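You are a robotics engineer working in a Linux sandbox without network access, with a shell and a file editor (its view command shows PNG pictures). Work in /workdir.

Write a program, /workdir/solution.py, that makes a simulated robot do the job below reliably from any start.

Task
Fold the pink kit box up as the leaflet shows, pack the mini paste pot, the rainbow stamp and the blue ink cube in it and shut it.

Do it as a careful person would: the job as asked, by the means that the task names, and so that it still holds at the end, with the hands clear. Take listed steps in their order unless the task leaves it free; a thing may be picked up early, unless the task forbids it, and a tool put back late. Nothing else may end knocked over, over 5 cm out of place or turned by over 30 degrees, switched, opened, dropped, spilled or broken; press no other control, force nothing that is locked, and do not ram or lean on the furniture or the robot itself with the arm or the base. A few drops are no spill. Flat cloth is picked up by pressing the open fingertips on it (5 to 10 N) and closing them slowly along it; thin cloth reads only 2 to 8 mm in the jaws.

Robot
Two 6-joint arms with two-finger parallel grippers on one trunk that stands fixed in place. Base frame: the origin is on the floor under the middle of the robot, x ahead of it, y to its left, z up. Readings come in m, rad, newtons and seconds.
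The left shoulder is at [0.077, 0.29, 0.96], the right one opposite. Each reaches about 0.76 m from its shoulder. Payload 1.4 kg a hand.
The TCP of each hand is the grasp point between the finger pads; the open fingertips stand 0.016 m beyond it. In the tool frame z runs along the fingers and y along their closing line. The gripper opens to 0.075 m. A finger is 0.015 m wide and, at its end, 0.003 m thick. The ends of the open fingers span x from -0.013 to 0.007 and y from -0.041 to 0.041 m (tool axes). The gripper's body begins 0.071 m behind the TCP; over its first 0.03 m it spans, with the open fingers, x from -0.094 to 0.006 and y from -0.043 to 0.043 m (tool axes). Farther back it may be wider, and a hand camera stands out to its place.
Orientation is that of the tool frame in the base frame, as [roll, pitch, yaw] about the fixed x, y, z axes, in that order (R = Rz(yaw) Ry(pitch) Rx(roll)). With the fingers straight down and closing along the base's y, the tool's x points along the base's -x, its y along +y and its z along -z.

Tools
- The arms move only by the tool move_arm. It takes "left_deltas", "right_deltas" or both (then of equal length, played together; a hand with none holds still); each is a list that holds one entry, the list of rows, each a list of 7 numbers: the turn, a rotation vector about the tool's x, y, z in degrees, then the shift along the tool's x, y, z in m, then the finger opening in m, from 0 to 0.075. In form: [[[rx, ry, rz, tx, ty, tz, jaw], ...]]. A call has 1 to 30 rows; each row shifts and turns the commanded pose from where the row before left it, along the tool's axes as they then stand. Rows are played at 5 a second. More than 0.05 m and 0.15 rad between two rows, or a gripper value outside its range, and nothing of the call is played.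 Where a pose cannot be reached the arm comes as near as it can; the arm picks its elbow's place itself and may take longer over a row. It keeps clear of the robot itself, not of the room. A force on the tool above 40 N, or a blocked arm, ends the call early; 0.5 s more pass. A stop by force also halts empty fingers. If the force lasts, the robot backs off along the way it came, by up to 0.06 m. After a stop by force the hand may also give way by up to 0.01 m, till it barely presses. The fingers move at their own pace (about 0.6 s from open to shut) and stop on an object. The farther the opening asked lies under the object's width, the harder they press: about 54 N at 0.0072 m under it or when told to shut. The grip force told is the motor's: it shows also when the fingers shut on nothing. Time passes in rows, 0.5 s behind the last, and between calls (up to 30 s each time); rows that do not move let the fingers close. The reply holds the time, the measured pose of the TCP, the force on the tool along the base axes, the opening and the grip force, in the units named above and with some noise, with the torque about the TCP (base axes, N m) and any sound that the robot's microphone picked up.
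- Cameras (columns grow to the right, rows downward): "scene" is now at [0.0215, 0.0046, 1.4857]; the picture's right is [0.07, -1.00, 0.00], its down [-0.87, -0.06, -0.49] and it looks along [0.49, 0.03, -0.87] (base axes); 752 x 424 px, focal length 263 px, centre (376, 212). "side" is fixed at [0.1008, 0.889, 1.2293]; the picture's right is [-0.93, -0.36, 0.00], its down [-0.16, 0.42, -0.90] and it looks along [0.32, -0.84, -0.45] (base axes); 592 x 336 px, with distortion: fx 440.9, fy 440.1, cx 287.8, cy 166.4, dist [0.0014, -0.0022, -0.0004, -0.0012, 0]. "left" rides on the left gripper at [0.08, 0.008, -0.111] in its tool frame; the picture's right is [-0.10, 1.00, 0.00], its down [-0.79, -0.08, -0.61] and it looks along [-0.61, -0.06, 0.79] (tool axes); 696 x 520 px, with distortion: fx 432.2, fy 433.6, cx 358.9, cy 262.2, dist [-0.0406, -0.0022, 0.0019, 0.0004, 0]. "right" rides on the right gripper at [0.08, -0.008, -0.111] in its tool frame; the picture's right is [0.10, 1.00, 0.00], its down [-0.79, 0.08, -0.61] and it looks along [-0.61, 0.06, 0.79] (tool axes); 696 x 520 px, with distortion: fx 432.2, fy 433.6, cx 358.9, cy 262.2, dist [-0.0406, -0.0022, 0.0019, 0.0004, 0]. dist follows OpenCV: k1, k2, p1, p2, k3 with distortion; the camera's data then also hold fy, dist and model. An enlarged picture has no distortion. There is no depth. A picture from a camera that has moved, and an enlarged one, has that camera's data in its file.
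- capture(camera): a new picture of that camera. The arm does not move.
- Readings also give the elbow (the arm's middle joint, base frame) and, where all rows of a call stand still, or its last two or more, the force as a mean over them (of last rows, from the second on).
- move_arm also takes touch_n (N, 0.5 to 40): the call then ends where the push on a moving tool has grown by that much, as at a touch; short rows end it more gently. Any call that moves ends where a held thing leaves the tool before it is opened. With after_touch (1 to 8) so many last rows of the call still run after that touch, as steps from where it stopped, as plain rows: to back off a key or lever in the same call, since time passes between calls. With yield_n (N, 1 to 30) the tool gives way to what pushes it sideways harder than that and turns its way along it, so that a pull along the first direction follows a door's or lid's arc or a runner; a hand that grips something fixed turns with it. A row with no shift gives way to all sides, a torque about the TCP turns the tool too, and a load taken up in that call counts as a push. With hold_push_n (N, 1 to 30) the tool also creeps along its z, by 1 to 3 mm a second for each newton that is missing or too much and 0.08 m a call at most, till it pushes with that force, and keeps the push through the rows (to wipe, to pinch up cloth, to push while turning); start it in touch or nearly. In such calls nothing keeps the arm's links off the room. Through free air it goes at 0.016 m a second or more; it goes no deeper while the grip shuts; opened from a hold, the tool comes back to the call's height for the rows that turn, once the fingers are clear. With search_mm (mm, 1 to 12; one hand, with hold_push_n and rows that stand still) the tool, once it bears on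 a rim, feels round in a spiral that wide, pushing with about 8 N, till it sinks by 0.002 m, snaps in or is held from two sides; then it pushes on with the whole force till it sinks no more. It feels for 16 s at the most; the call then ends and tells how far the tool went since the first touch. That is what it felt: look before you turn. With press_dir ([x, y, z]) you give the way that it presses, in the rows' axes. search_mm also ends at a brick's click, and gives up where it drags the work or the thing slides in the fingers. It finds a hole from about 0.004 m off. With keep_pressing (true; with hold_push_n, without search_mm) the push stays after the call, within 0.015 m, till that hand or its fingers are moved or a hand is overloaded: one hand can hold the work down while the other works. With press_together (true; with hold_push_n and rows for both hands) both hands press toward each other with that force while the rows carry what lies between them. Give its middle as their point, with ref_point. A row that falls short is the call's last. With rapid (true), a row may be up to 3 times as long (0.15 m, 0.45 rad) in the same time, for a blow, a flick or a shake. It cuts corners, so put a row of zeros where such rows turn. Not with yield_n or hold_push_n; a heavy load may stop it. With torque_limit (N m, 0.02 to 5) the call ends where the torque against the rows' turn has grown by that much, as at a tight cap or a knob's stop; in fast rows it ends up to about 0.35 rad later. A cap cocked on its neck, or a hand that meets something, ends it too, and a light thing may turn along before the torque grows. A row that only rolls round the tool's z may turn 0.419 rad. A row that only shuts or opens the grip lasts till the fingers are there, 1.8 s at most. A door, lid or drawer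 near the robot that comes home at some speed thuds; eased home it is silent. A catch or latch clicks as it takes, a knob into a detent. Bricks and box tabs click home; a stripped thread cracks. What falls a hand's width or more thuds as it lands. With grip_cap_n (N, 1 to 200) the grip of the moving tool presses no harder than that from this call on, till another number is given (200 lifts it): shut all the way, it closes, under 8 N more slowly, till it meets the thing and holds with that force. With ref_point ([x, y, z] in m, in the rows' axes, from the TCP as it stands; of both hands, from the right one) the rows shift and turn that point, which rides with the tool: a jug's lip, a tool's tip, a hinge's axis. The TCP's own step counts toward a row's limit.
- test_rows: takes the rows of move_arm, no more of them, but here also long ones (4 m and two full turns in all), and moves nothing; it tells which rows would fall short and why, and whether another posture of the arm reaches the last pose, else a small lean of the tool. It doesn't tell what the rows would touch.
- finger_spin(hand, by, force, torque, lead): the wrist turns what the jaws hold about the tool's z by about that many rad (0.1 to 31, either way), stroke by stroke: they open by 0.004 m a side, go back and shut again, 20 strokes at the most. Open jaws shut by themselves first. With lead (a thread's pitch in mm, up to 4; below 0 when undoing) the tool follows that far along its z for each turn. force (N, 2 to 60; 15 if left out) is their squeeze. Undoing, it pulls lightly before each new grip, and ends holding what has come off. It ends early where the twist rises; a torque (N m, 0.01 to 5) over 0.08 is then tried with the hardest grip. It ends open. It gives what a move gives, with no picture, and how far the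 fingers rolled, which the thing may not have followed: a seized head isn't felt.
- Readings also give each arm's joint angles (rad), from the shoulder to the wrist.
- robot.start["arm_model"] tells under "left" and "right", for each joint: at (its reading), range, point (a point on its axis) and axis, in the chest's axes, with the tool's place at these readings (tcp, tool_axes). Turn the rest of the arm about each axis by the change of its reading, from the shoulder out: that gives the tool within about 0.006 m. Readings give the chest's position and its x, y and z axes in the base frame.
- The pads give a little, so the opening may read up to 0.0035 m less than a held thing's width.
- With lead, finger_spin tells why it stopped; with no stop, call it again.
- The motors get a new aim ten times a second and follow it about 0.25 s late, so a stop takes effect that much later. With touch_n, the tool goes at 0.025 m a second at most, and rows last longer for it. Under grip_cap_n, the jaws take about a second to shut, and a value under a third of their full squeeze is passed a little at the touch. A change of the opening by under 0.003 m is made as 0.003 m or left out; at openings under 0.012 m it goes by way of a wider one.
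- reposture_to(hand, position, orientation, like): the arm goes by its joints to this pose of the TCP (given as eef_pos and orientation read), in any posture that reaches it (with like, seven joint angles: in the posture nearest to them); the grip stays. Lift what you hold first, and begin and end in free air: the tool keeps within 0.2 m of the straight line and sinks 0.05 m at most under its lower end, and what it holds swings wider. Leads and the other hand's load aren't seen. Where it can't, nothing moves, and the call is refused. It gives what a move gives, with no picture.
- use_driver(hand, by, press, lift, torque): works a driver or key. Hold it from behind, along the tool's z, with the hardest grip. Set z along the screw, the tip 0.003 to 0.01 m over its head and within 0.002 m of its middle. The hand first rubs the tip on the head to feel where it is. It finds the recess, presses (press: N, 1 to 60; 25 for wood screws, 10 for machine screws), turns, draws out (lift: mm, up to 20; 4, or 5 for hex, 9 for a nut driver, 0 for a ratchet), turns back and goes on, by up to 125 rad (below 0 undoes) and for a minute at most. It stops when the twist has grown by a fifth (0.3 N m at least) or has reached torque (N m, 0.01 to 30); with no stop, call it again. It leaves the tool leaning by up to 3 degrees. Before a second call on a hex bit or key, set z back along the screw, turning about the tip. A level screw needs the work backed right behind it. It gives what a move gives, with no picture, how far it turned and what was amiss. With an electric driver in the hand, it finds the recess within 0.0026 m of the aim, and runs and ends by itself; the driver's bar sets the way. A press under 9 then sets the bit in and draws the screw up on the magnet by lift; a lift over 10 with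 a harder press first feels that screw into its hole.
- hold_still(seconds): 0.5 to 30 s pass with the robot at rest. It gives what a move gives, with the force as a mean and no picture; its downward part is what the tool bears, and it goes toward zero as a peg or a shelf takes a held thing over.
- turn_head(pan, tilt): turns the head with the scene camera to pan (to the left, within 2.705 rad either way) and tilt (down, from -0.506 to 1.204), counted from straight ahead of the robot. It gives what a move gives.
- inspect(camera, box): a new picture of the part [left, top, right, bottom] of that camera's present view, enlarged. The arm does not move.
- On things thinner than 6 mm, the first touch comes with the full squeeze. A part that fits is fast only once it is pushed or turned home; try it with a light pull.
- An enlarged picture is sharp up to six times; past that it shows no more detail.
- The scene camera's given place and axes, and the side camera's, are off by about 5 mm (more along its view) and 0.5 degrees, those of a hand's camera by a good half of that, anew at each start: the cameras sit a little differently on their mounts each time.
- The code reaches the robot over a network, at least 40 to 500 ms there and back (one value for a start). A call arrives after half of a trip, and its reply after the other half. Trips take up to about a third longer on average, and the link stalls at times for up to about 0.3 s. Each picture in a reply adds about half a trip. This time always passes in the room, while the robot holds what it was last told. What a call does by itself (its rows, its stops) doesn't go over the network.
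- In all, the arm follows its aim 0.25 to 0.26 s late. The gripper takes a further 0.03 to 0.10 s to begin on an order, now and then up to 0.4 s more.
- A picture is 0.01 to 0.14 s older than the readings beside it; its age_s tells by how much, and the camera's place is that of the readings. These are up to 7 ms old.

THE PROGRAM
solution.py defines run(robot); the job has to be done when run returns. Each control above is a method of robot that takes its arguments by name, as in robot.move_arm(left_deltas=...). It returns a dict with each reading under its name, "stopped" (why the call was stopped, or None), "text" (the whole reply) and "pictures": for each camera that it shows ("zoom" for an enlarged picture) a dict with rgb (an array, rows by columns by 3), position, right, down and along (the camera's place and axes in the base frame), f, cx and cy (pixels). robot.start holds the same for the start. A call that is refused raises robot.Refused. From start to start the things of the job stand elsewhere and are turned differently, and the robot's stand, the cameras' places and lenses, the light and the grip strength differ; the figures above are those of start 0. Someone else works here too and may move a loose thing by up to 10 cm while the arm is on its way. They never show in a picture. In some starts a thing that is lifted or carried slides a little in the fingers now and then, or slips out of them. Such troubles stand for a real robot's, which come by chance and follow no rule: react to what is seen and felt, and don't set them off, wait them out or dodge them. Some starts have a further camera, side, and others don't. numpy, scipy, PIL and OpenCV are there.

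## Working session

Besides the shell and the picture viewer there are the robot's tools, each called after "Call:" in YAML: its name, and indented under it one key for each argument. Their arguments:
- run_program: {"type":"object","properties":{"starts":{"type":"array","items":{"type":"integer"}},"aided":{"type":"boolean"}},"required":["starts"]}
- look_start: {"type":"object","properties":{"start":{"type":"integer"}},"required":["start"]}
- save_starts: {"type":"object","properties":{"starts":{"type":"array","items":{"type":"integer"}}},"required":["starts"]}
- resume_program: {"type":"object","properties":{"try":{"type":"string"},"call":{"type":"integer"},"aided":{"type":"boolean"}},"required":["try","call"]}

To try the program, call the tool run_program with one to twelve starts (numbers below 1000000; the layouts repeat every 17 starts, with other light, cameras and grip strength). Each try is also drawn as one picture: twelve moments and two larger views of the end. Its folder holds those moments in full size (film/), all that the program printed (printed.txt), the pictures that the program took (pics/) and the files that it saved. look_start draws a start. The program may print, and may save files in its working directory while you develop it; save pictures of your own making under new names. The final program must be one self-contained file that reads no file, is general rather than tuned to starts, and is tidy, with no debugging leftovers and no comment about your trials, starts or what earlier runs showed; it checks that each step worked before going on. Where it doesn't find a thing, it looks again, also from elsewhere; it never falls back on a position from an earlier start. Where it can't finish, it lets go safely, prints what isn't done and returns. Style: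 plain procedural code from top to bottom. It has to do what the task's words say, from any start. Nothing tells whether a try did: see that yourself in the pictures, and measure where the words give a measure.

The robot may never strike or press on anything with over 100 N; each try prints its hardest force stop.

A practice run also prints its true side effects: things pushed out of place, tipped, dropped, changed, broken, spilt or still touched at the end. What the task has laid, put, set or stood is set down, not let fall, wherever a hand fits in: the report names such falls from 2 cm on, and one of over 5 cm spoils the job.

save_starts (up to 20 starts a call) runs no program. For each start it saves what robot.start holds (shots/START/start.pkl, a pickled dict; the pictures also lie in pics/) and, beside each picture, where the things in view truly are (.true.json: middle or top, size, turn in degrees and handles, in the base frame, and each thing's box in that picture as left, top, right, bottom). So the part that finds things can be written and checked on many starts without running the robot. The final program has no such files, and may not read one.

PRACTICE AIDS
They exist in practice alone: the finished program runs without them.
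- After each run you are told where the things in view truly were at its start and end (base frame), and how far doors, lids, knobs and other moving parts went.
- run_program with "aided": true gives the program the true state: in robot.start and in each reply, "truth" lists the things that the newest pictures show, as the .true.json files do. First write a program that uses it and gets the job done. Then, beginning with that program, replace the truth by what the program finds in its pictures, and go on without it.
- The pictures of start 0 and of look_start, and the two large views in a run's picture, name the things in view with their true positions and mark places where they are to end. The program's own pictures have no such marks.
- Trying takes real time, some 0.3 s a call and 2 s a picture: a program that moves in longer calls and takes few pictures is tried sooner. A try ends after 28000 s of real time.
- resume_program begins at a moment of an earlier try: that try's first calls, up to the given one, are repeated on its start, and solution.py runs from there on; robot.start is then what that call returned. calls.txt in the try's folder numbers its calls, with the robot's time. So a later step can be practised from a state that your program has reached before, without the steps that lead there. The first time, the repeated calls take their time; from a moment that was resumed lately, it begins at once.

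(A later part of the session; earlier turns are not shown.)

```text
truly, at the end (base frame, m): pink kit box middle [0.38, 0.028, 0.739], turned 5.0 degrees; mini paste pot middle [0.347, -0.006, 0.754], turned 18.0 degrees; pink kit box inside top [0.38, 0.029, 0.74], turned 5.0 degrees; rainbow stamp middle [0.413, 0.005, 0.751], turned 95.0 degrees; blue ink cube middle [0.343, 0.062, 0.75], turned -86.0 degrees; pink kit box wall top middle [0.386, -0.054, 0.791], turned to 87.0 degrees (shut 90.0, open 0.0); pink kit box left front ear middle [0.335, -0.058, 0.765], turned to 89.6 degrees (shut 90.0, open 0.0); pink kit box front wall middle [0.387, -0.056, 0.765], turned to 89.5 degrees (shut 90.0, open 0.0); pink kit box inner wall middle [0.386, -0.051, 0.766], turned to 92.2 degrees (shut 90.0, open 0.0); pink kit box lid flap middle [0.386, -0.048, 0.763], turned to 86.5 degrees (shut 90.0, open 0.0); pink kit box right front ear middle [0.438, -0.05, 0.765], turned to 89.6 degrees (shut 90.0, open 0.0); red ribbon reel middle [0.55, -0.37, 0.739], turned -90.0 degrees; pink kit box left side middle [0.299, 0.022, 0.765], turned to 90.3 degrees (shut 90.0, open 0.0); pink kit box left lid wing middle [0.303, 0.024, 0.767], turned to 92.9 degrees (shut 90.0, open 0.0); pink kit box lid middle [0.379, 0.033, 0.788], turned to 93.6 degrees (shut 90.0, open 0.0); black project board middle [0.428, 0.172, 0.734], turned -92.0 degrees
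truly, parts that move: pink kit box left side turns from 90 (shut) to 0 (open) degrees: -0 at the start, -0 to 143.7 on the way, 90.3 at the end; pink kit box left front ear turns from 90 (shut) to 0 (open) degrees: -0 at the start, -6.5 to 158.5 on the way, 89.6 at the end; pink kit box front wall turns from 90 (shut) to 0 (open) degrees: -0 at the start, -0 to 90.7 on the way, 89.5 at the end; pink kit box left back ear turns from 90 (shut) to 0 (open) degrees: 0 at the start, -7 to 151.6 on the way, 90 at the end; pink kit box wall top turns from 90 (shut) to 0 (open) degrees: -0 at the start, -0 to 99.9 on the way, 87 at the end; pink kit box inner wall turns from 90 (shut) to 0 (open) degrees: -0 at the start, -0 to 106.4 on the way, 92.2 at the end; pink kit box back wall turns from 90 (shut) to 0 (open) degrees: -0 at the start, -0.5 to 90.5 on the way, 90.5 at the end; pink kit box right side turns from 90 (shut) to 0 (open) degrees: -0 at the start, -0 to 143.2 on the way, 89.5 at the end

start 3076: the program ran to its end; ended at 1203 s after 623 calls; force stops 0; side effects: none; picture: runs/082_start3076/film.png
truly, at the start (base frame, m): pink kit box middle [0.348, 0.092, 0.739], turned 44.0 degrees; mini paste pot middle [0.38, -0.145, 0.752], turned 137.0 degrees; pink kit box inside top [0.347, 0.093, 0.74], turned 44.0 degrees; rainbow stamp middle [0.579, 0.051, 0.749], turned 80.0 degrees; blue ink cube middle [0.633, -0.044, 0.748], turned -134.0 degrees; pink kit box right back ear middle [0.349, 0.246, 0.739], turned to 0.0 degrees (shut 90.0, open 0.0); pink kit box right side middle [0.425, 0.166, 0.739], turned to -0.0 degrees (shut 90.0, open 0.0); pink kit box back wall middle [0.271, 0.172, 0.739], turned to -0.0 degrees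 (shut 90.0, open 0.0); black project board middle [0.344, 0.104, 0.734], turned -46.0 degrees; pink kit box right lid wing middle [0.265, 0.32, 0.739], turned to 0.0 degrees (shut 90.0, open 0.0); pink kit box lid middle [0.197, 0.25, 0.739], turned to 0.0 degrees (shut 90.0, open 0.0); pink kit box right front ear middle [0.502, 0.086, 0.739], turned to -0.0 degrees (shut 90.0, open 0.0); pink kit box left back ear middle [0.195, 0.098, 0.739], turned to 0.0 degrees (shut 90.0, open 0.0); pink kit box left side middle [0.27, 0.018, 0.739], turned to -0.0 degrees (shut 90.0, open 0.0); pink kit box front wall middle [0.424, 0.012, 0.739], turned to -0.0 degrees (shut 90.0, open 0.0); pink kit box wall top middle [0.444, -0.008, 0.739], turned to -0.0 degrees (shut 90.0, open 0.0)
truly, at the end (base frame, m): pink kit box middle [0.376, 0.024, 0.739], turned 5.0 degrees; mini paste pot middle [0.344, -0.009, 0.754], turned 10.0 degrees; pink kit box inside top [0.376, 0.025, 0.74], turned 5.0 degrees; rainbow stamp middle [0.411, 0.001, 0.751], turned 80.0 degrees; blue ink cube middle [0.414, 0.065, 0.75], turned -174.0 degrees; shut purple tin middle [0.085, 0.552, 0.74], turned -33.0 degrees; shut green tin middle [0.164, 0.624, 0.74], turned -40.0 degrees; pink kit box wall top middle [0.384, -0.058, 0.791], turned to 85.6 degrees (shut 90.0, open 0.0); pink kit box left front ear middle [0.332, -0.063, 0.765], turned to 89.6 degrees (shut 90.0, open 0.0); pink kit box front wall middle [0.384, -0.06, 0.765], turned to 89.5 degrees (shut 90.0, open 0.0); pink kit box inner wall middle [0.383, -0.055, 0.766], turned to 93.5 degrees (shut 90.0, open 0.0); pink kit box lid flap middle [0.383, -0.052, 0.763], turned to 85.9 degrees (shut 90.0, open 0.0); shut orange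 tin middle [0.082, 0.636, 0.74], turned -65.0 degrees; pink kit box right front ear middle [0.435, -0.053, 0.765], turned to 89.6 degrees (shut 90.0, open 0.0); pink kit box left side middle [0.295, 0.017, 0.765], turned to 89.5 degrees (shut 90.0, open 0.0); pink kit box left lid wing middle [0.299, 0.019, 0.767], turned to 92.1 degrees (shut 90.0, open 0.0)
truly, parts that move: pink kit box right back ear turns from 90 (shut) to 0 (open) degrees: 0 at the start, -8 to 154.5 on the way, 90 at the end; pink kit box right side turns from 90 (shut) to 0 (open) degrees: -0 at the start, -0 to 144.4 on the way, 89.5 at the end; pink kit box back wall turns from 90 (shut) to 0 (open) degrees: -0 at the start, -11.8 to 90.6 on the way, 90.5 at the end; pink kit box right lid wing turns from 90 (shut) to 0 (open) degrees: 0 at the start, 0 to 161.2 on the way, 93.1 at the end; pink kit box lid turns from 90 (shut) to 0 (open) degrees: 0 at the start, -2.8 to 94 on the way, 94 at the end; pink kit box right front ear turns from 90 (shut) to 0 (open) degrees: -0 at the start, -7 to 148.8 on the way, 89.6 at the end; pink kit box left back ear turns from 90 (shut) to 0 (open) degrees: 0 at the start, -6.4 to 152.6 on the way, 89.5 at the end; pink kit box left side turns from 90 (shut) to 0 (open) degrees: -0 at the start, -0 to 143.1 on the way, 89.5 at the end
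Trouble: the lid lies 32 mm from where it was expected

start 3077: the program ran to its end; ended at 1282 s after 634 calls; force stops 0; side effects: none; picture: runs/082_start3077/film.png
truly, at the start (base frame, m): pink kit box middle [0.322, 0.087, 0.739], turned 34.0 degrees; mini paste pot middle [0.407, -0.169, 0.749], turned -32.0 degrees; pink kit box inside top [0.321, 0.088, 0.74], turned 34.0 degrees; rainbow stamp middle [0.496, -0.224, 0.749], turned 139.0 degrees; blue ink cube middle [0.641, 0.037, 0.748], turned -88.0 degrees; black project board middle [0.367, 0.105, 0.734], turned -44.0 degrees; pink kit box back wall middle [0.261, 0.18, 0.739], turned to -0.0 degrees (shut 90.0, open 0.0); pink kit box right side middle [0.411, 0.146, 0.739], turned to -0.0 degrees (shut 90.0, open 0.0); pink kit box left side middle [0.232, 0.028, 0.739], turned to -0.0 degrees (shut 90.0, open 0.0); pink kit box right back ear middle [0.35, 0.238, 0.739], turned to 0.0 degrees (shut 90.0, open 0.0); pink kit box left front ear middle [0.294, -0.065, 0.739], turned to -0.0 degrees (shut 90.0, open 0.0); pink kit box front wall middle [0.383, -0.005, 0.739], turned to -0.0 degrees (shut 90.0, open 0.0); pink kit box left back ear middle [0.172, 0.12, 0.739], turned to 0.0 degrees (shut 90.0, open 0.0); pink kit box wall top middle [0.399, -0.029, 0.739], turned to 0.0 degrees (shut 90.0, open 0.0); pink kit box right front ear middle [0.472, 0.053, 0.739], turned to -0.0 degrees (shut 90.0, open 0.0); pink kit box inner wall middle [0.414, -0.052, 0.739], turned to 0.0 degrees (shut 90.0, open 0.0)
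truly, at the end (base frame, m): pink kit box middle [0.379, 0.03, 0.739], turned 5.0 degrees; pink kit box inside top [0.379, 0.031, 0.74], turned 5.0 degrees; rainbow stamp middle [0.347, 0.06, 0.751], turned -175.0 degrees; blue ink cube middle [0.424, 0.006, 0.75], turned -74.0 degrees; shut purple tin middle [0.085, 0.552, 0.74], turned -33.0 degrees; shut green tin middle [0.164, 0.624, 0.74], turned -40.0 degrees; pink kit box wall top middle [0.385, -0.052, 0.791], turned to 86.3 degrees (shut 90.0, open 0.0); pink kit box left front ear middle [0.334, -0.057, 0.765], turned to 89.6 degrees (shut 90.0, open 0.0); pink kit box front wall middle [0.386, -0.055, 0.765], turned to 89.5 degrees (shut 90.0, open 0.0); pink kit box inner wall middle [0.385, -0.05, 0.766], turned to 92.9 degrees (shut 90.0, open 0.0); pink kit box lid flap middle [0.385, -0.046, 0.763], turned to 86.4 degrees (shut 90.0, open 0.0); shut orange tin middle [0.082, 0.636, 0.74], turned -65.0 degrees; pink kit box right front ear middle [0.437, -0.048, 0.765], turned to 89.6 degrees (shut 90.0, open 0.0); pink kit box left side middle [0.298, 0.023, 0.765], turned to 89.6 degrees (shut 90.0, open 0.0); pink kit box left lid wing middle [0.302, 0.025, 0.767], turned to 93.1 degrees (shut 90.0, open 0.0); pink kit box lid middle [0.378, 0.035, 0.788], turned to 93.6 degrees (shut 90.0, open 0.0)
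truly, parts that move: pink kit box back wall turns from 90 (shut) to 0 (open) degrees: -0 at the start, -0.3 to 90.5 on the way, 90.5 at the end; pink kit box right side turns from 90 (shut) to 0 (open) degrees: -0 at the start, -0 to 144.5 on the way, 89.5 at the end; pink kit box left side turns from 90 (shut) to 0 (open) degrees: -0 at the start, -0 to 143.3 on the way, 89.6 at the end; pink kit box right back ear turns from 90 (shut) to 0 (open) degrees: 0 at the start, -8.2 to 172 on the way, 100.4 at the end; pink kit box left front ear turns from 90 (shut) to 0 (open) degrees: -0 at the start, -6.4 to 154.9 on the way, 89.6 at the end; pink kit box front wall turns from 90 (shut) to 0 (open) degrees: -0 at the start, -0 to 90.7 on the way, 89.5 at the end; pink kit box left back ear turns from 90 (shut) to 0 (open) degrees: 0 at the start, -6.4 to 149.4 on the way, 90 at the end; pink kit box wall top turns from 90 (shut) to 0 (open) degrees: 0 at the start, 0 to 98.9 on the way, 86.3 at the end

start 3078: the program ran to its end; ended at 1200 s after 666 calls; force stops 0; side effects: none; picture: runs/082_start3078/film.png
truly, at the start (base frame, m): pink kit box middle [0.367, 0.16, 0.739], turned -1.0 degrees; mini paste pot middle [0.436, -0.162, 0.752], turned 92.0 degrees; pink kit box inside top [0.367, 0.161, 0.74], turned -1.0 degrees; rainbow stamp middle [0.365, -0.167, 0.749], turned -100.0 degrees; blue ink cube middle [0.226, -0.164, 0.748], turned -133.0 degrees; pink kit box left side middle [0.26, 0.161, 0.739], turned to -0.0 degrees (shut 90.0, open 0.0); pink kit box left front ear middle [0.259, 0.049, 0.739], turned to -0.0 degrees (shut 90.0, open 0.0); pink kit box front wall middle [0.366, 0.049, 0.739], turned to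 -0.0 degrees (shut 90.0, open 0.0); black project board middle [0.373, 0.171, 0.734], turned -91.0 degrees; red ribbon reel middle [0.5, -0.37, 0.739], turned -90.0 degrees; pink kit box wall top middle [0.366, 0.021, 0.739], turned to -0.0 degrees (shut 90.0, open 0.0); pink kit box inner wall middle [0.366, -0.007, 0.739], turned to -0.0 degrees (shut 90.0, open 0.0); pink kit box left back ear middle [0.262, 0.271, 0.739], turned to 0.0 degrees (shut 90.0, open 0.0); pink kit box back wall middle [0.369, 0.27, 0.739], turned to -0.0 degrees (shut 90.0, open 0.0); pink kit box right side middle [0.475, 0.158, 0.739], turned to -0.0 degrees (shut 90.0, open 0.0); pink kit box right front ear middle [0.473, 0.047, 0.739], turned to -0.0 degrees (shut 90.0, open 0.0)
truly, at the end (base frame, m): pink kit box middle [0.384, 0.009, 0.739], turned 6.0 degrees; mini paste pot middle [0.351, -0.042, 0.754], turned -167.0 degrees; pink kit box inside top [0.384, 0.01, 0.74], turned 6.0 degrees; rainbow stamp middle [0.347, 0.031, 0.751], turned -174.0 degrees; blue ink cube middle [0.421, -0.029, 0.75], turned -40.0 degrees; pink kit box wall top middle [0.392, -0.073, 0.791], turned to 86.0 degrees (shut 90.0, open 0.0); pink kit box left front ear middle [0.341, -0.078, 0.765], turned to 89.6 degrees (shut 90.0, open 0.0); pink kit box front wall middle [0.392, -0.076, 0.765], turned to 89.5 degrees (shut 90.0, open 0.0); pink kit box inner wall middle [0.392, -0.07, 0.766], turned to 93.2 degrees (shut 90.0, open 0.0); pink kit box lid flap middle [0.392, -0.067, 0.766], turned to 86.5 degrees (shut 90.0, open 0.0); red ribbon reel middle [0.5, -0.37, 0.739], turned -90.0 degrees; pink kit box right front ear middle [0.444, -0.068, 0.765], turned to 89.6 degrees (shut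 90.0, open 0.0); pink kit box left lid wing middle [0.308, 0.003, 0.769], turned to 92.6 degrees (shut 90.0, open 0.0); pink kit box left side middle [0.303, 0.001, 0.765], turned to 89.6 degrees (shut 90.0, open 0.0); pink kit box lid middle [0.383, 0.014, 0.789], turned to 93.4 degrees (shut 90.0, open 0.0); black project board middle [0.373, 0.171, 0.734], turned -91.0 degrees
truly, parts that move: pink kit box left side turns from 90 (shut) to 0 (open) degrees: -0 at the start, -3.2 to 144 on the way, 89.6 at the end; pink kit box left front ear turns from 90 (shut) to 0 (open) degrees: -0 at the start, -6.9 to 156.3 on the way, 89.6 at the end; pink kit box front wall turns from 90 (shut) to 0 (open) degrees: -0 at the start, -0.1 to 90.7 on the way, 89.5 at the end; pink kit box wall top turns from 90 (shut) to 0 (open) degrees: -0 at the start, -0 to 97.9 on the way, 86 at the end; pink kit box inner wall turns from 90 (shut) to 0 (open) degrees: -0 at the start, -0 to 106.9 on the way, 93.2 at the end; pink kit box left back ear turns from 90 (shut) to 0 (open) degrees: 0 at the start, -7.3 to 154.1 on the way, 89.5 at the end; pink kit box back wall turns from 90 (shut) to 0 (open) degrees: -0 at the start, -0.7 to 90.5 on the way, 87.1 at the end; pink kit box right side turns from 90 (shut) to 0 (open) degrees: -0 at the start, -0 to 143.9 on the way, 89.6 at the end
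Trouble: the hands find no way to fold the left front ear
Trouble: the lid jams

start 3079: the program ran to its end; ended at 1168 s after 615 calls; force stops 0; side effects: none; picture: runs/082_start3079/film.png
truly, at the start (base frame, m): pink kit box middle [0.35, 0.104, 0.739], turned 47.0 degrees; mini paste pot middle [0.586, 0.061, 0.752], turned -40.0 degrees; pink kit box inside top [0.349, 0.105, 0.74], turned 47.0 degrees; rainbow stamp middle [0.41, -0.118, 0.749], turned 60.0 degrees; blue ink cube middle [0.599, -0.055, 0.748], turned 25.0 degrees; pink kit box right back ear middle [0.341, 0.257, 0.739], turned to 0.0 degrees (shut 90.0, open 0.0); pink kit box back wall middle [0.268, 0.179, 0.739], turned to -0.0 degrees (shut 90.0, open 0.0); pink kit box right side middle [0.422, 0.183, 0.739], turned to -0.0 degrees (shut 90.0, open 0.0); black project board middle [0.345, 0.115, 0.734], turned -43.0 degrees; pink kit box right lid wing middle [0.253, 0.326, 0.739], turned to 0.0 degrees (shut 90.0, open 0.0); pink kit box lid middle [0.19, 0.251, 0.739], turned to 0.0 degrees (shut 90.0, open 0.0); pink kit box left back ear middle [0.196, 0.1, 0.739], turned to 0.0 degrees (shut 90.0, open 0.0); pink kit box left front ear middle [0.359, -0.05, 0.739], turned to -0.0 degrees (shut 90.0, open 0.0); pink kit box right front ear middle [0.504, 0.107, 0.739], turned to -0.0 degrees (shut 90.0, open 0.0); pink kit box left side middle [0.277, 0.025, 0.739], turned to -0.0 degrees (shut 90.0, open 0.0); pink kit box front wall middle [0.431, 0.029, 0.739], turned to -0.0 degrees (shut 90.0, open 0.0)
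truly, at the end (base frame, m): pink kit box middle [0.381, 0.029, 0.739], turned 5.0 degrees; mini paste pot middle [0.345, 0.064, 0.754], turned -83.0 degrees; pink kit box inside top [0.381, 0.03, 0.74], turned 5.0 degrees; rainbow stamp middle [0.352, -0.003, 0.751], turned 5.0 degrees; blue ink cube middle [0.417, 0.008, 0.75], turned 95.0 degrees; shut green tin middle [0.164, 0.624, 0.74], turned -40.0 degrees; pink kit box wall top middle [0.388, -0.053, 0.791], turned to 84.3 degrees (shut 90.0, open 0.0); pink kit box left front ear middle [0.336, -0.058, 0.765], turned to 89.6 degrees (shut 90.0, open 0.0); pink kit box front wall middle [0.388, -0.055, 0.765], turned to 89.5 degrees (shut 90.0, open 0.0); pink kit box inner wall middle [0.388, -0.05, 0.766], turned to 94.9 degrees (shut 90.0, open 0.0); pink kit box lid flap middle [0.387, -0.047, 0.763], turned to 85.8 degrees (shut 90.0, open 0.0); pink kit box right front ear middle [0.44, -0.049, 0.765], turned to 89.6 degrees (shut 90.0, open 0.0); pink kit box left side middle [0.3, 0.022, 0.765], turned to 89.5 degrees (shut 90.0, open 0.0); pink kit box left lid wing middle [0.304, 0.025, 0.767], turned to 92.7 degrees (shut 90.0, open 0.0); pink kit box lid middle [0.38, 0.034, 0.788], turned to 94.2 degrees (shut 90.0, open 0.0); box leaflet middle [0.586, 0.327, 0.863], turned -45.0 degrees
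truly, parts that move: pink kit box right back ear turns from 90 (shut) to 0 (open) degrees: 0 at the start, -7.7 to 155.4 on the way, 90 at the end; pink kit box back wall turns from 90 (shut) to 0 (open) degrees: -0 at the start, -5.4 to 90.5 on the way, 87.7 at the end; pink kit box right side turns from 90 (shut) to 0 (open) degrees: -0 at the start, -0 to 144.2 on the way, 89.5 at the end; pink kit box right lid wing turns from 90 (shut) to 0 (open) degrees: 0 at the start, 0 to 157.9 on the way, 92.1 at the end; pink kit box lid turns from 90 (shut) to 0 (open) degrees: 0 at the start, -1.7 to 94.2 on the way, 94.2 at the end; pink kit box left back ear turns from 90 (shut) to 0 (open) degrees: 0 at the start, -6.7 to 152.7 on the way, 90 at the end; pink kit box left front ear turns from 90 (shut) to 0 (open) degrees: -0 at the start, -6.4 to 154.6 on the way, 89.6 at the end; pink kit box right front ear turns from 90 (shut) to 0 (open) degrees: -0 at the start, -7.3 to 150.7 on the way, 89.6 at the end
```

View /workdir/runs/082_start3077/film.png

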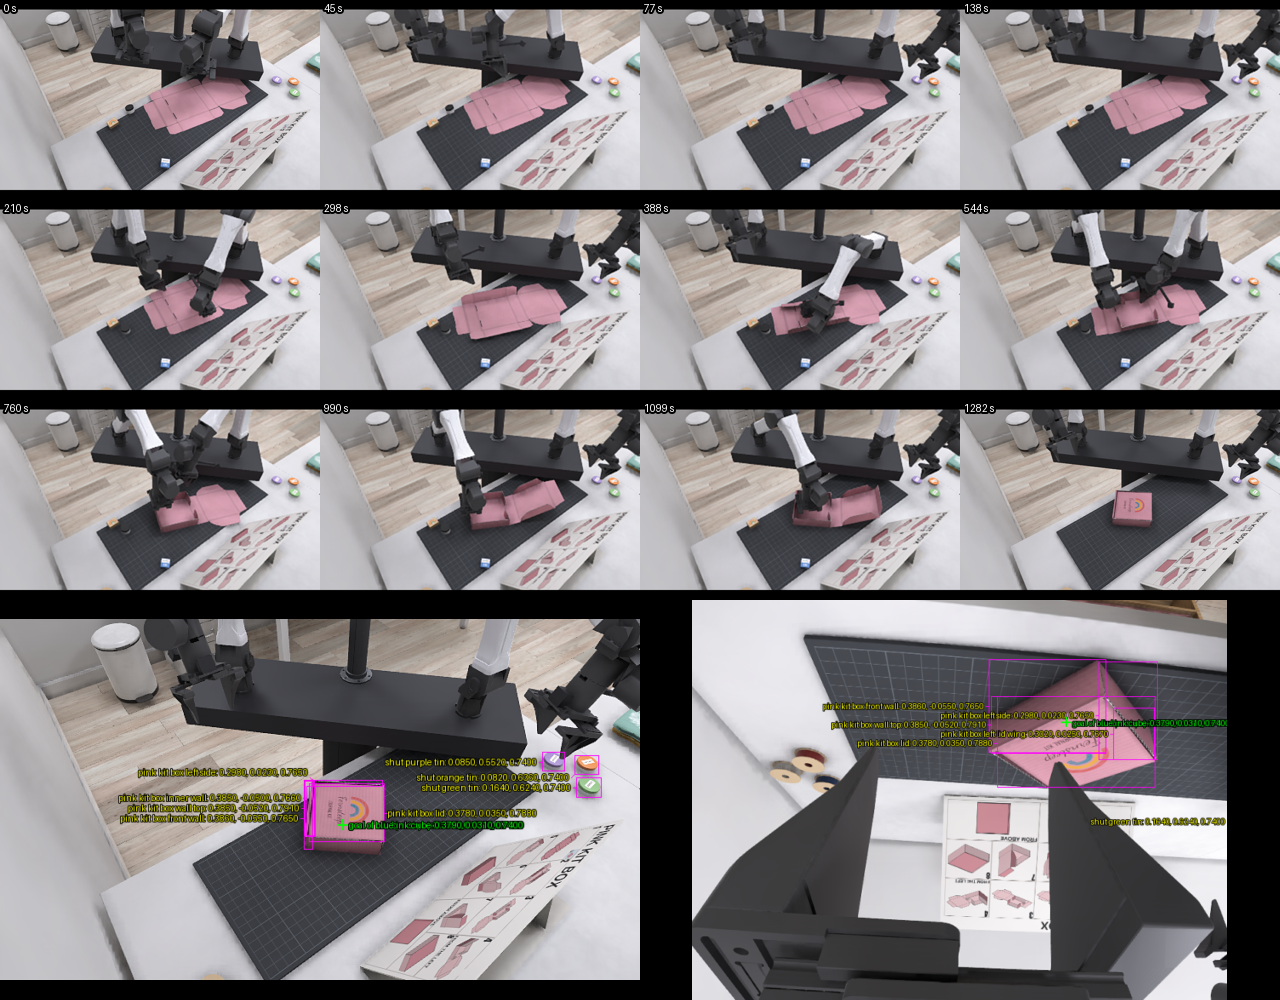

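View /workdir/runs/082_start3078/film.png

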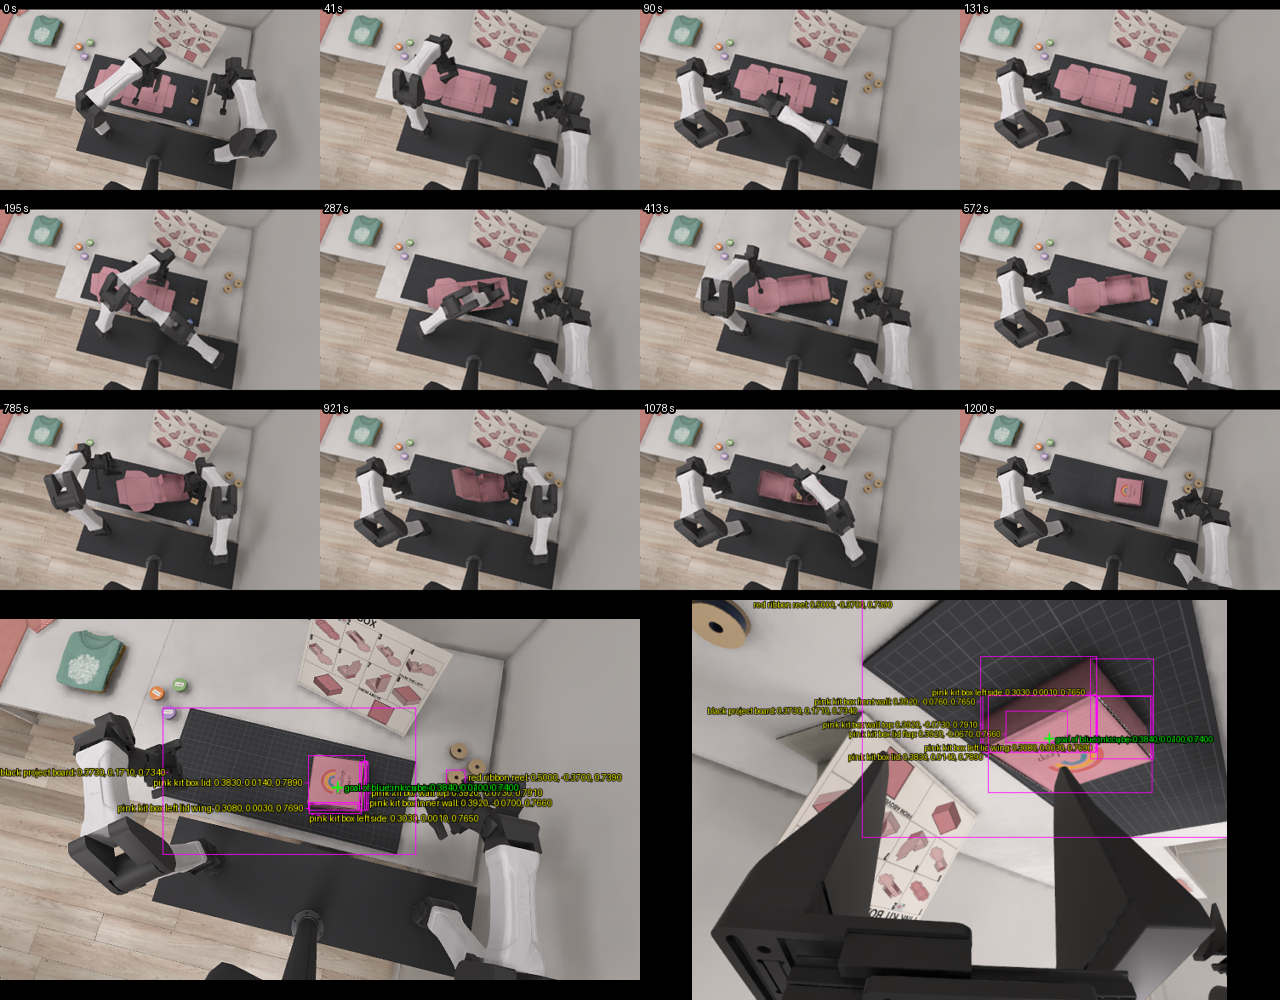

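View /workdir/runs/082_start3072/film.png

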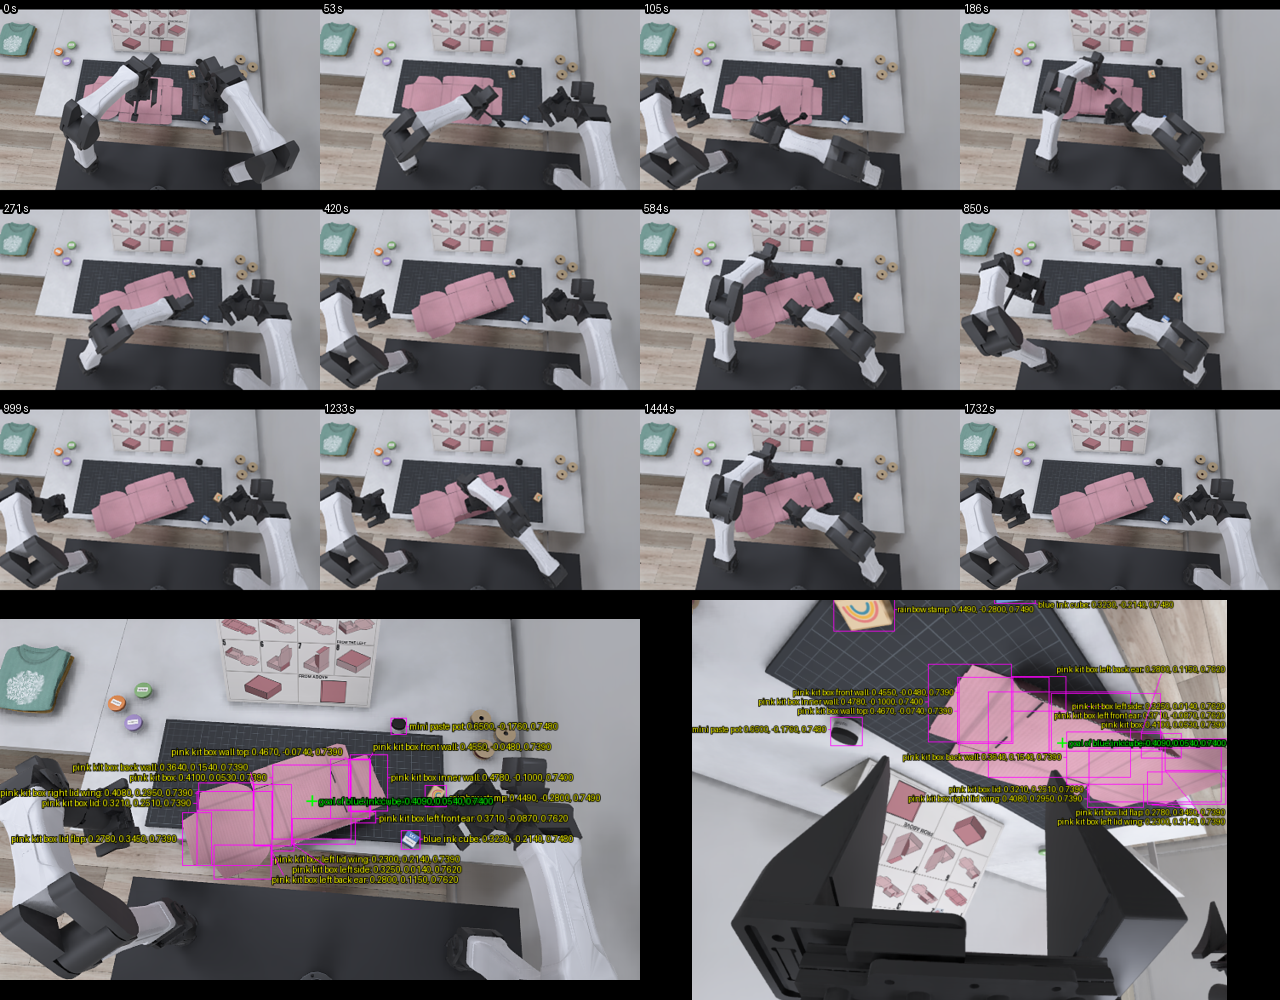

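```bash
cd /workdir; cat v.sh; ls runs/082_start3077/pics | grep png | tail -22 | tr '\n' ' '; echo; cat dev/job1.py
```

```text
#!/bin/bash
# v.sh run pattern cols scale [last n]
python3 - "$@" <<'P'
import sys,glob,re; sys.path.insert(0,'/workdir/dev')
import cam
a=sys.argv; run=sorted(glob.glob('/workdir/runs/'+a[1]+'*'))[-1]
fs=[f for f in sorted(glob.glob(run+'/pics/*.png')) if re.search(a[2],f.split('/')[-1]) and '/000_' not in f]
if len(a)>5: fs=eval('fs['+a[5]+']')
print(len(fs)); cam.montage(fs,'/tmp/a.png',int(a[3]),float(a[4]))
P
589_right.png 592_zoom.png 593_right.png 605_zoom.png 606_left.png 607_right.png 611_zoom.png 612_left.png 631_zoom.png 632_left.png 633_right.png 636_zoom.png 637_right.png 645_zoom.png 646_left.png 658_zoom.png 659_right.png 662_zoom.png 663_right.png 684_zoom.png 685_left.png 686_right.png 
# ---- the sides --------------------------------------------------------------------------
def overhang(y):
    """How far the blank's near edge stands out over the board's rim."""
    return -BOARD[0] - tf(inv(S['board']) @ S['B'], np.stack([0 * y - 0.1332, y, 0 * y], -1))[..., 0]
def slide_blank(way):
    """Draw the blank toward the robot by its far edge."""
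    B = S['B']; y, lean, out = grid(np.arange(-0.08, 0.095, 0.015), np.arange(0, 50, 6), [0.005, 0.008, 0.012]); jaw = 0.05
    R = B[:3, :3] @ turns(Y, -lean) @ DOWN; at = [0.004, 0, 0.016]; P = lambda x, z, aside=0: tf(B, np.c_[x + 0 * y, y + aside, z + 0 * y])
    G = np.stack([poses(R, P(0.1332 + out, 0.035), at), poses(R, P(0.1332 + out, 0), at), poses(R, P(0.1352 - way, 0), at)], 1)
    inside = np.minimum(on_board(P(0.1332 + out, 0, -jaw / 2)), on_board(P(0.1332 + out, 0, jaw / 2)))
    cost = lean / 30 + 15 * np.abs(y - 0.04) + 150 * (0.012 - out) + np.where(inside < 0.002, np.inf, 0)
    (i, score), h = min([(best(h, G, jaw, cost, cloud(PANELS), rival=[]), h) for h in H], key=lambda plan: plan[0][1])
    if score == np.inf: raise Trouble('no hand reaches the far edge of the blank')
    G = G[i]; note('slide', h, way, y[i], lean[i], out[i]); rest(other(h)); travel(h, G[0], jaw); G = look_again('floor', h, 0.006) @ G; B = S['B']
    line(**{h: moved(G[1], 0.005 * Z)}); settle(h); line(**{h: [G[1]] * 3}, push={h: -4 * Z}); push = B[:3, :3] @ [-3, 0, -4]; goal = G[2]
    for _ in range(3):
        line(**{h: goal}, step=0.004, push={h: push}); short = (tf(here(h), at) - tf(G[2], at)) @ B[:3, 0]
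        if short < 0.004: break
        goal = moved(goal, -min(short, 0.012) * B[:3, 0])
    line(**{h: [moved(here(h), 0.004 * Z)] * 2}); line(**{h: moved(aim(h), 0.04 * Z)}, step=0.02); S['B'] = moved(B, -way * B[:3, 0])
LIFT_JAW = 0.04
def lift_plan():
    """How the inner face of the right hand's outer finger can raise the near side by its overhanging edge: score, poses, lean, and the left hand's poses."""
    B = S['B']; y, lean, slant, flip = grid(np.arange(-0.06, 0.061, 0.02), [11, 16, 21], np.arange(-36, 37, 12), [0, 180])
    R = B[:3, :3] @ turns(Y, -lean) @ turns(X, slant) @ turns(Z, 90 + flip) @ DOWN; at = np.c_[0 * y + 0.001, -np.sign(R[:, :, 1] @ B[:3, 0]) * LIFT_JAW / 2, 0 * y + 0.0095]
    t = np.radians((90 - lean)[:, None] * np.linspace(0, 1, 13)); x = -0.081 - 0.0525 * np.c_[np.full((len(y), 2), 1.15), np.cos(t)]; z = np.c_[0 * y + 0.04, 0 * y, 0.0525 * np.sin(t)] + 0.0005
    G = poses(R[:, None], tf(B, np.stack([x, y[:, None] + 0 * x, z], -1)), at[:, None])
    cost = (21 - lean) / 15 + np.abs(slant) / 30 + 10 * np.abs(y) + np.where(overhang(y) < 0.009, np.inf, 60 * np.maximum(0, 0.015 - overhang(y)))
    score, _, i, P = with_pin(['right'], G[:, [0, 1, 8, 14]], LIFT_JAW, cost, cloud(PANELS)); note('lift', score)
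    return score, G[i], lean[i], P
def lift_near_side(G, lean, P):
    """The left hand holds the floor down; the right one presses on the near side's edge, lifts it by friction and takes it."""
    h = 'right'; travel(h, G[0], LIFT_JAW); travel('left', P[0], 0); G = look_again('floor', h, 0.006) @ G; B = S['B']; pin('left', P[1], 18)
    line(right=moved(G[1], 0.008 * Z)); settle(h); line(right=G[1], step=0.003)
    t = np.radians(np.linspace(0, 90 - lean, 13)); inward = np.minimum(7.5, 4.5 * np.tan(np.maximum(0, np.radians(68 - lean) - t))); round_ = np.minimum(2.8, 10 * t)
    F = np.c_[inward * np.cos(t) + round_ * np.sin(t), 0 * t, round_ * np.cos(t) - inward * np.sin(t)] @ B[:3, :3].T
    line(right=G[2], step=0.002, push={h: F[0] / 3}); press(h, F[0], 3); line(right=list(G[3:]), step=0.02, push={h: F[1:]}); rep(h, 'up')
    S['ang']['left side'] = 90 - lean; deep = backed(G[-1], -0.02); line(right=deep, step=0.004, push={h: F[-1] / 2 + 2 * deep[:3, 2]}); rep(h, 'deep')
    across = np.sign(G[0, :3, 1] @ B[:3, 0]) * G[0, :3, 1]
    line(right=moved(deep, across * (0.001 - LIFT_JAW / 2)), step=0.0041, jaws={h: [0.032, 0.024, 0.016, 0, 0]}, push={h: F[-1] / 2})
    grip(h, 0, 200); took(h, 'left side'); rep(h, 'shut'); unpin('left'); rest('left')
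def capture_motions(name, gain):
    """Motions in which open jaws come over a side's edge, steeper than it by `gain` degrees, and bend it up as they shut."""
    grips, along, slant = pinches(name, np.arange(-0.06, 0.061, 0.015), [0.04], np.arange(-50, 51, 10)); end = S['ang'][name] + gain
    edge = np.r_[np.array(PANELS[name][2]) * 0.1332, CARD / 2]; jaws = np.linspace(0.027 * np.tan(np.radians(gain)), 0, 6)
    E = tf(S['B'] @ fold(name, end - np.degrees(np.arctan(jaws / 0.027))), edge); F = S['B'] @ fold(name, end); G = moved((F @ grips)[:, None], E - E[-1] + F[:3, 2] * jaws[:, None] / 2)
    return np.concatenate([backed(G[:, :1], 0.045), G], 1), grips, np.abs(slant) / 35 + 10 * np.abs(along), jaws
def capture_plan(name, hands, gains, states):
    """The best way to take a side and bring it through the states: score, hand, gain, poses and openings."""
    found = (np.inf,); near = [cloud([name, 'floor'])] * 3 + [cloud([name], *s) for s in states]; F = panel_path(name, states)
    for gain in gains:
        G, grips, cost, jaws = capture_motions(name, gain); P = np.concatenate([G[:, [0, 1, -1]], F @ grips[:, None]], 1); cost = cost + gain / 12
        for h in hands:
            if gain / 12 > found[0]: break
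            i, score = best(h, P, np.r_[[jaws[0] + 0.016] * 2, np.full(1 + len(F), 0.004)], cost, near, 0.002, None if len(hands) == 1 else [], 30)
            if score < found[0]: found = (score, h, gain, G[i], jaws)
    return found
def capture(name, h, gain, G, jaws):
    """Take a side as planned."""
    travel(h, G[0], np.clip(jaws[0] + 0.016, 0.03, 0.075)); G = look_again(name, h, 0.01) @ G
    line(**{h: backed(G[1], 0.03)}); settle(h, 0.0015); line(**{h: G[1]}, step=0.006); settle(h, 0.002); rep(h, 'over')
    if gain > 5: line(**{h: list(G[1:])}, step=1, jaws={h: np.where(jaws < 0.012, 0, jaws)})
    grip(h, 0, 200); S['ang'][name] += gain; took(h, name); rep(h, 'captured')
def tip_blank():
    """The right hand presses the overhanging edge down, so that the blank tips up and the left one can take the far side."""
    B = S['B']; out = overhang(np.array([-0.08, 0.08])).max(); deg = np.degrees(np.arcsin(0.008 / max(out, 0.012))) - 2; pivot = -BOARD[0] * X
    up = S['board'] @ poses(turns(Y, -deg), pivot, pivot) @ inv(S['board']) @ B; R, lean = stances(25); skip = ['left side', 'left front ear', 'left back ear']
    y, k = grid(np.arange(-0.07, 0.071, 0.02), range(len(R))); k = k.astype(int); P = np.c_[0 * y - 0.1285, y, 0 * y + CARD]
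    G = poses(R[k, None], np.stack([tf(B, P) + 0.04 * Z, tf(B, P), tf(up, P), tf(B, P) + 0.03 * Z, tf(B, P) + [0.02, -0.15, 0.06]], 1) + 0.0035 * Z, BALL)
    G = G[choose('tip the blank up', 'right', G, 0, lean[k] / 20 + 200 * (out - overhang(y)) + 8 * np.abs(y + 0.03), [cloud(skip)] * 2 + [cloud(skip, up)] * 3)]
    travel('right', G[0], 0); look_again('floor', 'right', 0.004); line(right=moved(G[1], 0.006 * Z)); settle('right')
    line(right=[G[1], G[2]], step=0.002, push={'right': -3 * Z}); press('right', -6 * Z, 3); S['B'] = up; rep('right', 'tipped'); look('left')
    score, *plan = capture_plan('right side', ['left'], range(36, 69, 4), [state(ang={'right side': 75})]); note('capture', score, *plan[:2])
    if score == np.inf: raise Trouble('the left hand finds no way to take the far side')
    capture('right side', *plan); press('right'); line(right=list(G[3:])); rest('right')
    follow([s for s in [state(B, {'right side': deg}) for deg in range(76, 130, 8)] if can_follow('left', [s])][:1] or [state()])
def first_side():
    """Slide the blank over the board's rim or, once it is there, get hold of one side: the near one by its edge, or else the far one by tipping it up."""
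    score, *plan = lift_plan(); B = S['B']; way = 0.016 - overhang(np.array(-0.04))
    if score < 7: return lift_near_side(*plan)
    S['B'] = moved(B, -way * S['board'][:3, 0]); hopeless = way < 0.004 or lift_plan()[0] > 6; S['B'] = B
    if hopeless: way = 0.018 - overhang(np.array([-0.08, 0.08])).max()
    if hopeless and way < 0.003: tip_blank()
    else: slide_blank(way)
def footprint(boxes, names=PANELS):
    """Points of the table that the flat panels cover at these poses."""
    return np.vstack([tf(B, DOTS[n]) for B in boxes for n in names])[::2, :2]
def placement():
    """Where the box is best folded: before the robot, on the board, and clear of what stands about."""
    x, y, yaw = grid(np.arange(0.35, 0.46, 0.01), np.arange(-0.04, 0.2, 0.01), np.arange(18, 37, 3)); B = poses(turns(Z, yaw), np.c_[x, y, 0 * x + S['board'][2, 3]])
    inside = on_board(tf(B, [[0.081, 0.02, 0], [-0.081, 0.02, 0], [0, -0.0845, 0], [0, 0.0845, 0]])).min(1)
    u, v, _ = tf(inv(S['board']) @ B, [[0.1222, 0.276, 0], [0.0615, 0.3422, 0], [0.1332, -0.14, 0], [0.1332, 0.14, 0], [-0.0615, 0.3422, 0]]).T
    P = tf(inv(B), [M[:3, 3] for M in S['things'].values()]); crowded = (nearest(P[..., :2], footprint([np.eye(4)])) < 0.041).sum(1)
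    cost = 0.5 * crowded + ((x - 0.385) / 0.025) ** 2 + ((y - 0.05) / 0.04) ** 2 + ((yaw - 24) / 6) ** 2 + np.where((inside < 0.012) | (u.max(0) > 0.19) | (v.max(0) > 0.42), np.inf, 0)
    return B[cost.argmin()]
def carry(wall, B):
    """Take the box by a wall and set it down at B."""
    way = lambda: [state(C, {wall: max(S['ang'][wall], 75)}) for C in (moved(S['B'], 0.008 * Z), moved(B, 0.008 * Z), B)]
    for h in list(S['held']):
        if not can_follow(h, way()): bend(h, wall); rest(h); look(*H)
    h = hold(wall, way()); follow(way()); rep(h, 'placed')
def bend(h, name):
    """Turn the held side as far as the arm allows, bring it back to where it will stay, and let go."""
    for deg in range(144, 85, -6):
        if can_follow(h, [state(ang={name: a}) for a in (80, (80 + deg) / 2, deg)]): break
    note('bend', deg); follow([state(ang={name: deg})], {h: -5 * Z}); rep(h, 'bent'); dwell(8 if deg > 130 else 2)
    follow([state(ang={name: max(62, 0.56 * deg)})], {h: -2 * Z}); let_go(h); S['ang'][name] = 0.56 * deg
def fold_side(name):
    """Take a side and turn it as far past upright as an arm can."""
    for end in (140, 125, 110):
        score, *plan = capture_plan(name, H, range(0, 49, 6), [state(ang={name: a}) for a in (90, (90 + end) / 2, end)])
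        if score < 10: break
    else: raise Trouble('no hand finds a way to fold the ' + name)
    note('side', name, end, score, *plan[:2]); rest(other(plan[0])); capture(name, *plan); bend(plan[0], name); rest(plan[0])
def raised(name, deg, wall=None):
    """The state in which a panel lies where it is and the rest of the box is turned up about its crease; a held side stays upright."""
    ang = {**S['ang'], name: deg}; B = panel(name) @ inv(frames(np.eye(4), ang)[name])
    if wall: ang[wall] = 75 - 0.8 * deg
    return moved(B, max(0, S['board'][2, 3] - tf(B, DOTS['floor'])[:, 2].min()) * Z), ang
def prefold(name, wall):
    """Give the flat side its first bend: one hand holds it down while the other lifts the rest of the box by the other side."""
    way = lambda most: [raised(name, a, wall) for a in np.linspace(S['ang'][name], most, 7)]
    def plan(hands, grips, cost):
        for most in (68, 60, 52, 44):
            G, near = hold_motions(wall, way(most)[2::2], grips); score, h, i, P = with_pin(hands, G, 0.012, cost, near, way(most)[2::2], name)
            if score < 7: break
        return score + (68 - most) / 6, h, G[i, 1], P, most
    (h, (_, held)), = S['held'].items(); score, _, G, P, most = plan([h], held[None], np.zeros(1))
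    if score > 8: bend(h, wall); rest(h); look(*H); score, h, G, P, most = plan(H, *wall_grips(wall))
    if score == np.inf: raise Trouble('the hands find no way to lift the ' + name)
    g = other(h); kept = 0.52 * most; note('prefold', name, h, wall, score, most); rest(g); was = S['B']
    if h not in S['held']: grasp(h, wall, G)
    travel(g, P[0], 0); look_again(name, g); states = way(most); took(h, wall); unsure(name.replace('side', 'lid wing'))
    pin(g, moved(P[1], (S['B'] @ inv(was) @ P[1] - P[1])[:3, 3] * [1, 1, 0])); follow(states); rep(h, 'raised'); dwell(2)
    follow([s for s in states[-2::-1] if s[1][name] > kept] + [raised(name, kept, wall)]); unpin(g); rest(g)
    follow([(B, {**ang, name: kept}) for B, ang in states[::-1] if ang[name] < kept]); rep(h, 'down')
def cleared(way):
    """Whether nothing stands in the way of the box, through these poses and later as a tray; else one thing is set aside."""
    zone = np.vstack([footprint([between(A, B, t) for A, B in zip(way, way[1:]) for t in np.linspace(0, 1, 4)], below('back wall') + ['floor'] if S['locked'] else PANELS),
                      footprint([tray_at(5), tray_at(20), tray_at(35)], below('back wall') + ['floor'])])
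    for name in SIZES:
        if in_way(name, zone) and not (S['locked'] and inside(name)): set_aside(name, zone); return False
    return True
def start_sides():
    """Get hold of one side, carry the blank to its place by it, and give the other side its first bend."""
    flat, up = sorted(SIDES, key=S['ang'].get); place = S['place'] = placement(); down = S['ang'][up] < 25
    if not cleared([S['B'], moved(S['B'], -down * max(0, 0.02 - overhang(np.array(-0.04))) * S['board'][:3, 0]), place]): return
    if down: first_side()
    elif S['ang'][up] < 58: return fold_side(up)
    if down and not S['held']: return
    flat, up = sorted(SIDES, key=S['ang'].get); carry(up, place); prefold(flat, up)
    for h in list(S['held']): bend(h, up)
# ---- the ears ---------------------------------------------------------------------------------
def sweep_motions(ear, end):
    """Motions in which shut fingers come down beside an ear of an upright side and push it round to `end`, low down so that the side stays put."""
    at, out, axis = crease(ear); deg = np.linspace(S['ang'][ear], end, 10); states = [state(ang={ear: a}) for a in deg]; F = panel_path(ear, states); n = F[:, :3, 2]; upward = axis * np.sign(F[0, 2, :3] @ axis)
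    R, lean = stances(43, 8); r, k = grid([0.033, 0.041], range(len(R))); k = k.astype(int); R, lean = R[k, None], lean[k]
    face = np.swapaxes(tf(F, at + r[:, None] * out), 0, 1); rise = F[:, :3, :3] @ upward; face += rise * ((S['B'][2, 3] + 0.016 - face[..., 2]) / rise[:, 2])[..., None]
    x, y, z = (np.einsum('nsi,si->ns', R[..., i] + 0 * n, n) for i in range(3))
    shank = np.maximum(0.005 * x, -0.04 * x) + 0.009 * np.abs(y) - 0.034 * z; ball = face - np.maximum(0.005, shank)[..., None] * n; start = ball[:, :1] - 0.012 * n[0]
    G = poses(R, np.concatenate([start - 0.065 * R[..., 2], start, ball], 1), BALL); high = np.maximum(0, shank - 0.002)
    cost = lean / 40 + 50 * (0.041 - r) + 30 * high.max(1) + 200 * high[:, -2:].mean(1)
    return G, cost, n * np.minimum(1.2, (deg - deg[0]) / 25)[:, None], states
def fold_ear(ear, end):
    """Push an ear well past its place and keep it there a while, as the other hand holds the box by its floor or its front wall."""
    G, cost, push, states = sweep_motions(ear, end); some = [0, 1, 5, 8, 11]; P = None; near = [cloud()] * 2 + [cloud([ear], *states[j - 2]) for j in some[2:]]
    if S['held']: h = 'left'; i, score = best(h, G[:, some], 0, cost, near, 0.002)
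    else: score, h, i, P = with_pin(H, G[:, some], 0, cost, near, states[-1:], backing=PANELS[ear][0])
    if score == np.inf: raise Trouble('the hands find no way to fold the ' + ear)
    g = other(h); note('sweep', ear, h, score, cost[i]); was = S['B']
    if P is not None: rest(g)
    travel(h, G[i, 0], 0)
    if P is not None: travel(g, P[0], 0)
    look_again(PANELS[ear][0], h); G, _, push, states = sweep_motions(ear, end); G = G[i]; unsure(PANELS[ear][0])
    if P is not None: pin(g, moved(P[1], (S['B'] @ inv(was) @ P[1] - P[1])[:3, 3] * [1, 1, 0]))
    line(**{h: G[1]}); settle(h, 0.0015); line(**{h: list(G[2:])}, step=1, push={h: push}); rep(h, 'end'); bear(h, push[-1], unit(push[-1])); rep(h, 'borne'); dwell(5)
    back = [j for j in range(8, -1, -1) if states[j + 1][1][ear] > 0.56 * end - 8]
    line(**{h: list(G[2:][back])}, step=1, push={h: push[back] * np.linspace(0.7, 0, len(back))[:, None]})
    S['ang'][ear] = 0.56 * end; line(**{h: backed(aim(h), 0.06)}, step=0.015)
    if P is not None: unpin(g)
    rest(h)
def refold(ear):
    """Fold a back ear once more, further, while the right hand holds the tray down."""
    hold('front wall', [state()], ['right']); follow([state()], {'right': -8 * Z}); fold_ear(ear, 166); follow([state()])
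```

```bash
cd /workdir; ./v.sh 082_start3077 '(63[123]|605|606|607)_' 3 0.6
```

```text
6
```

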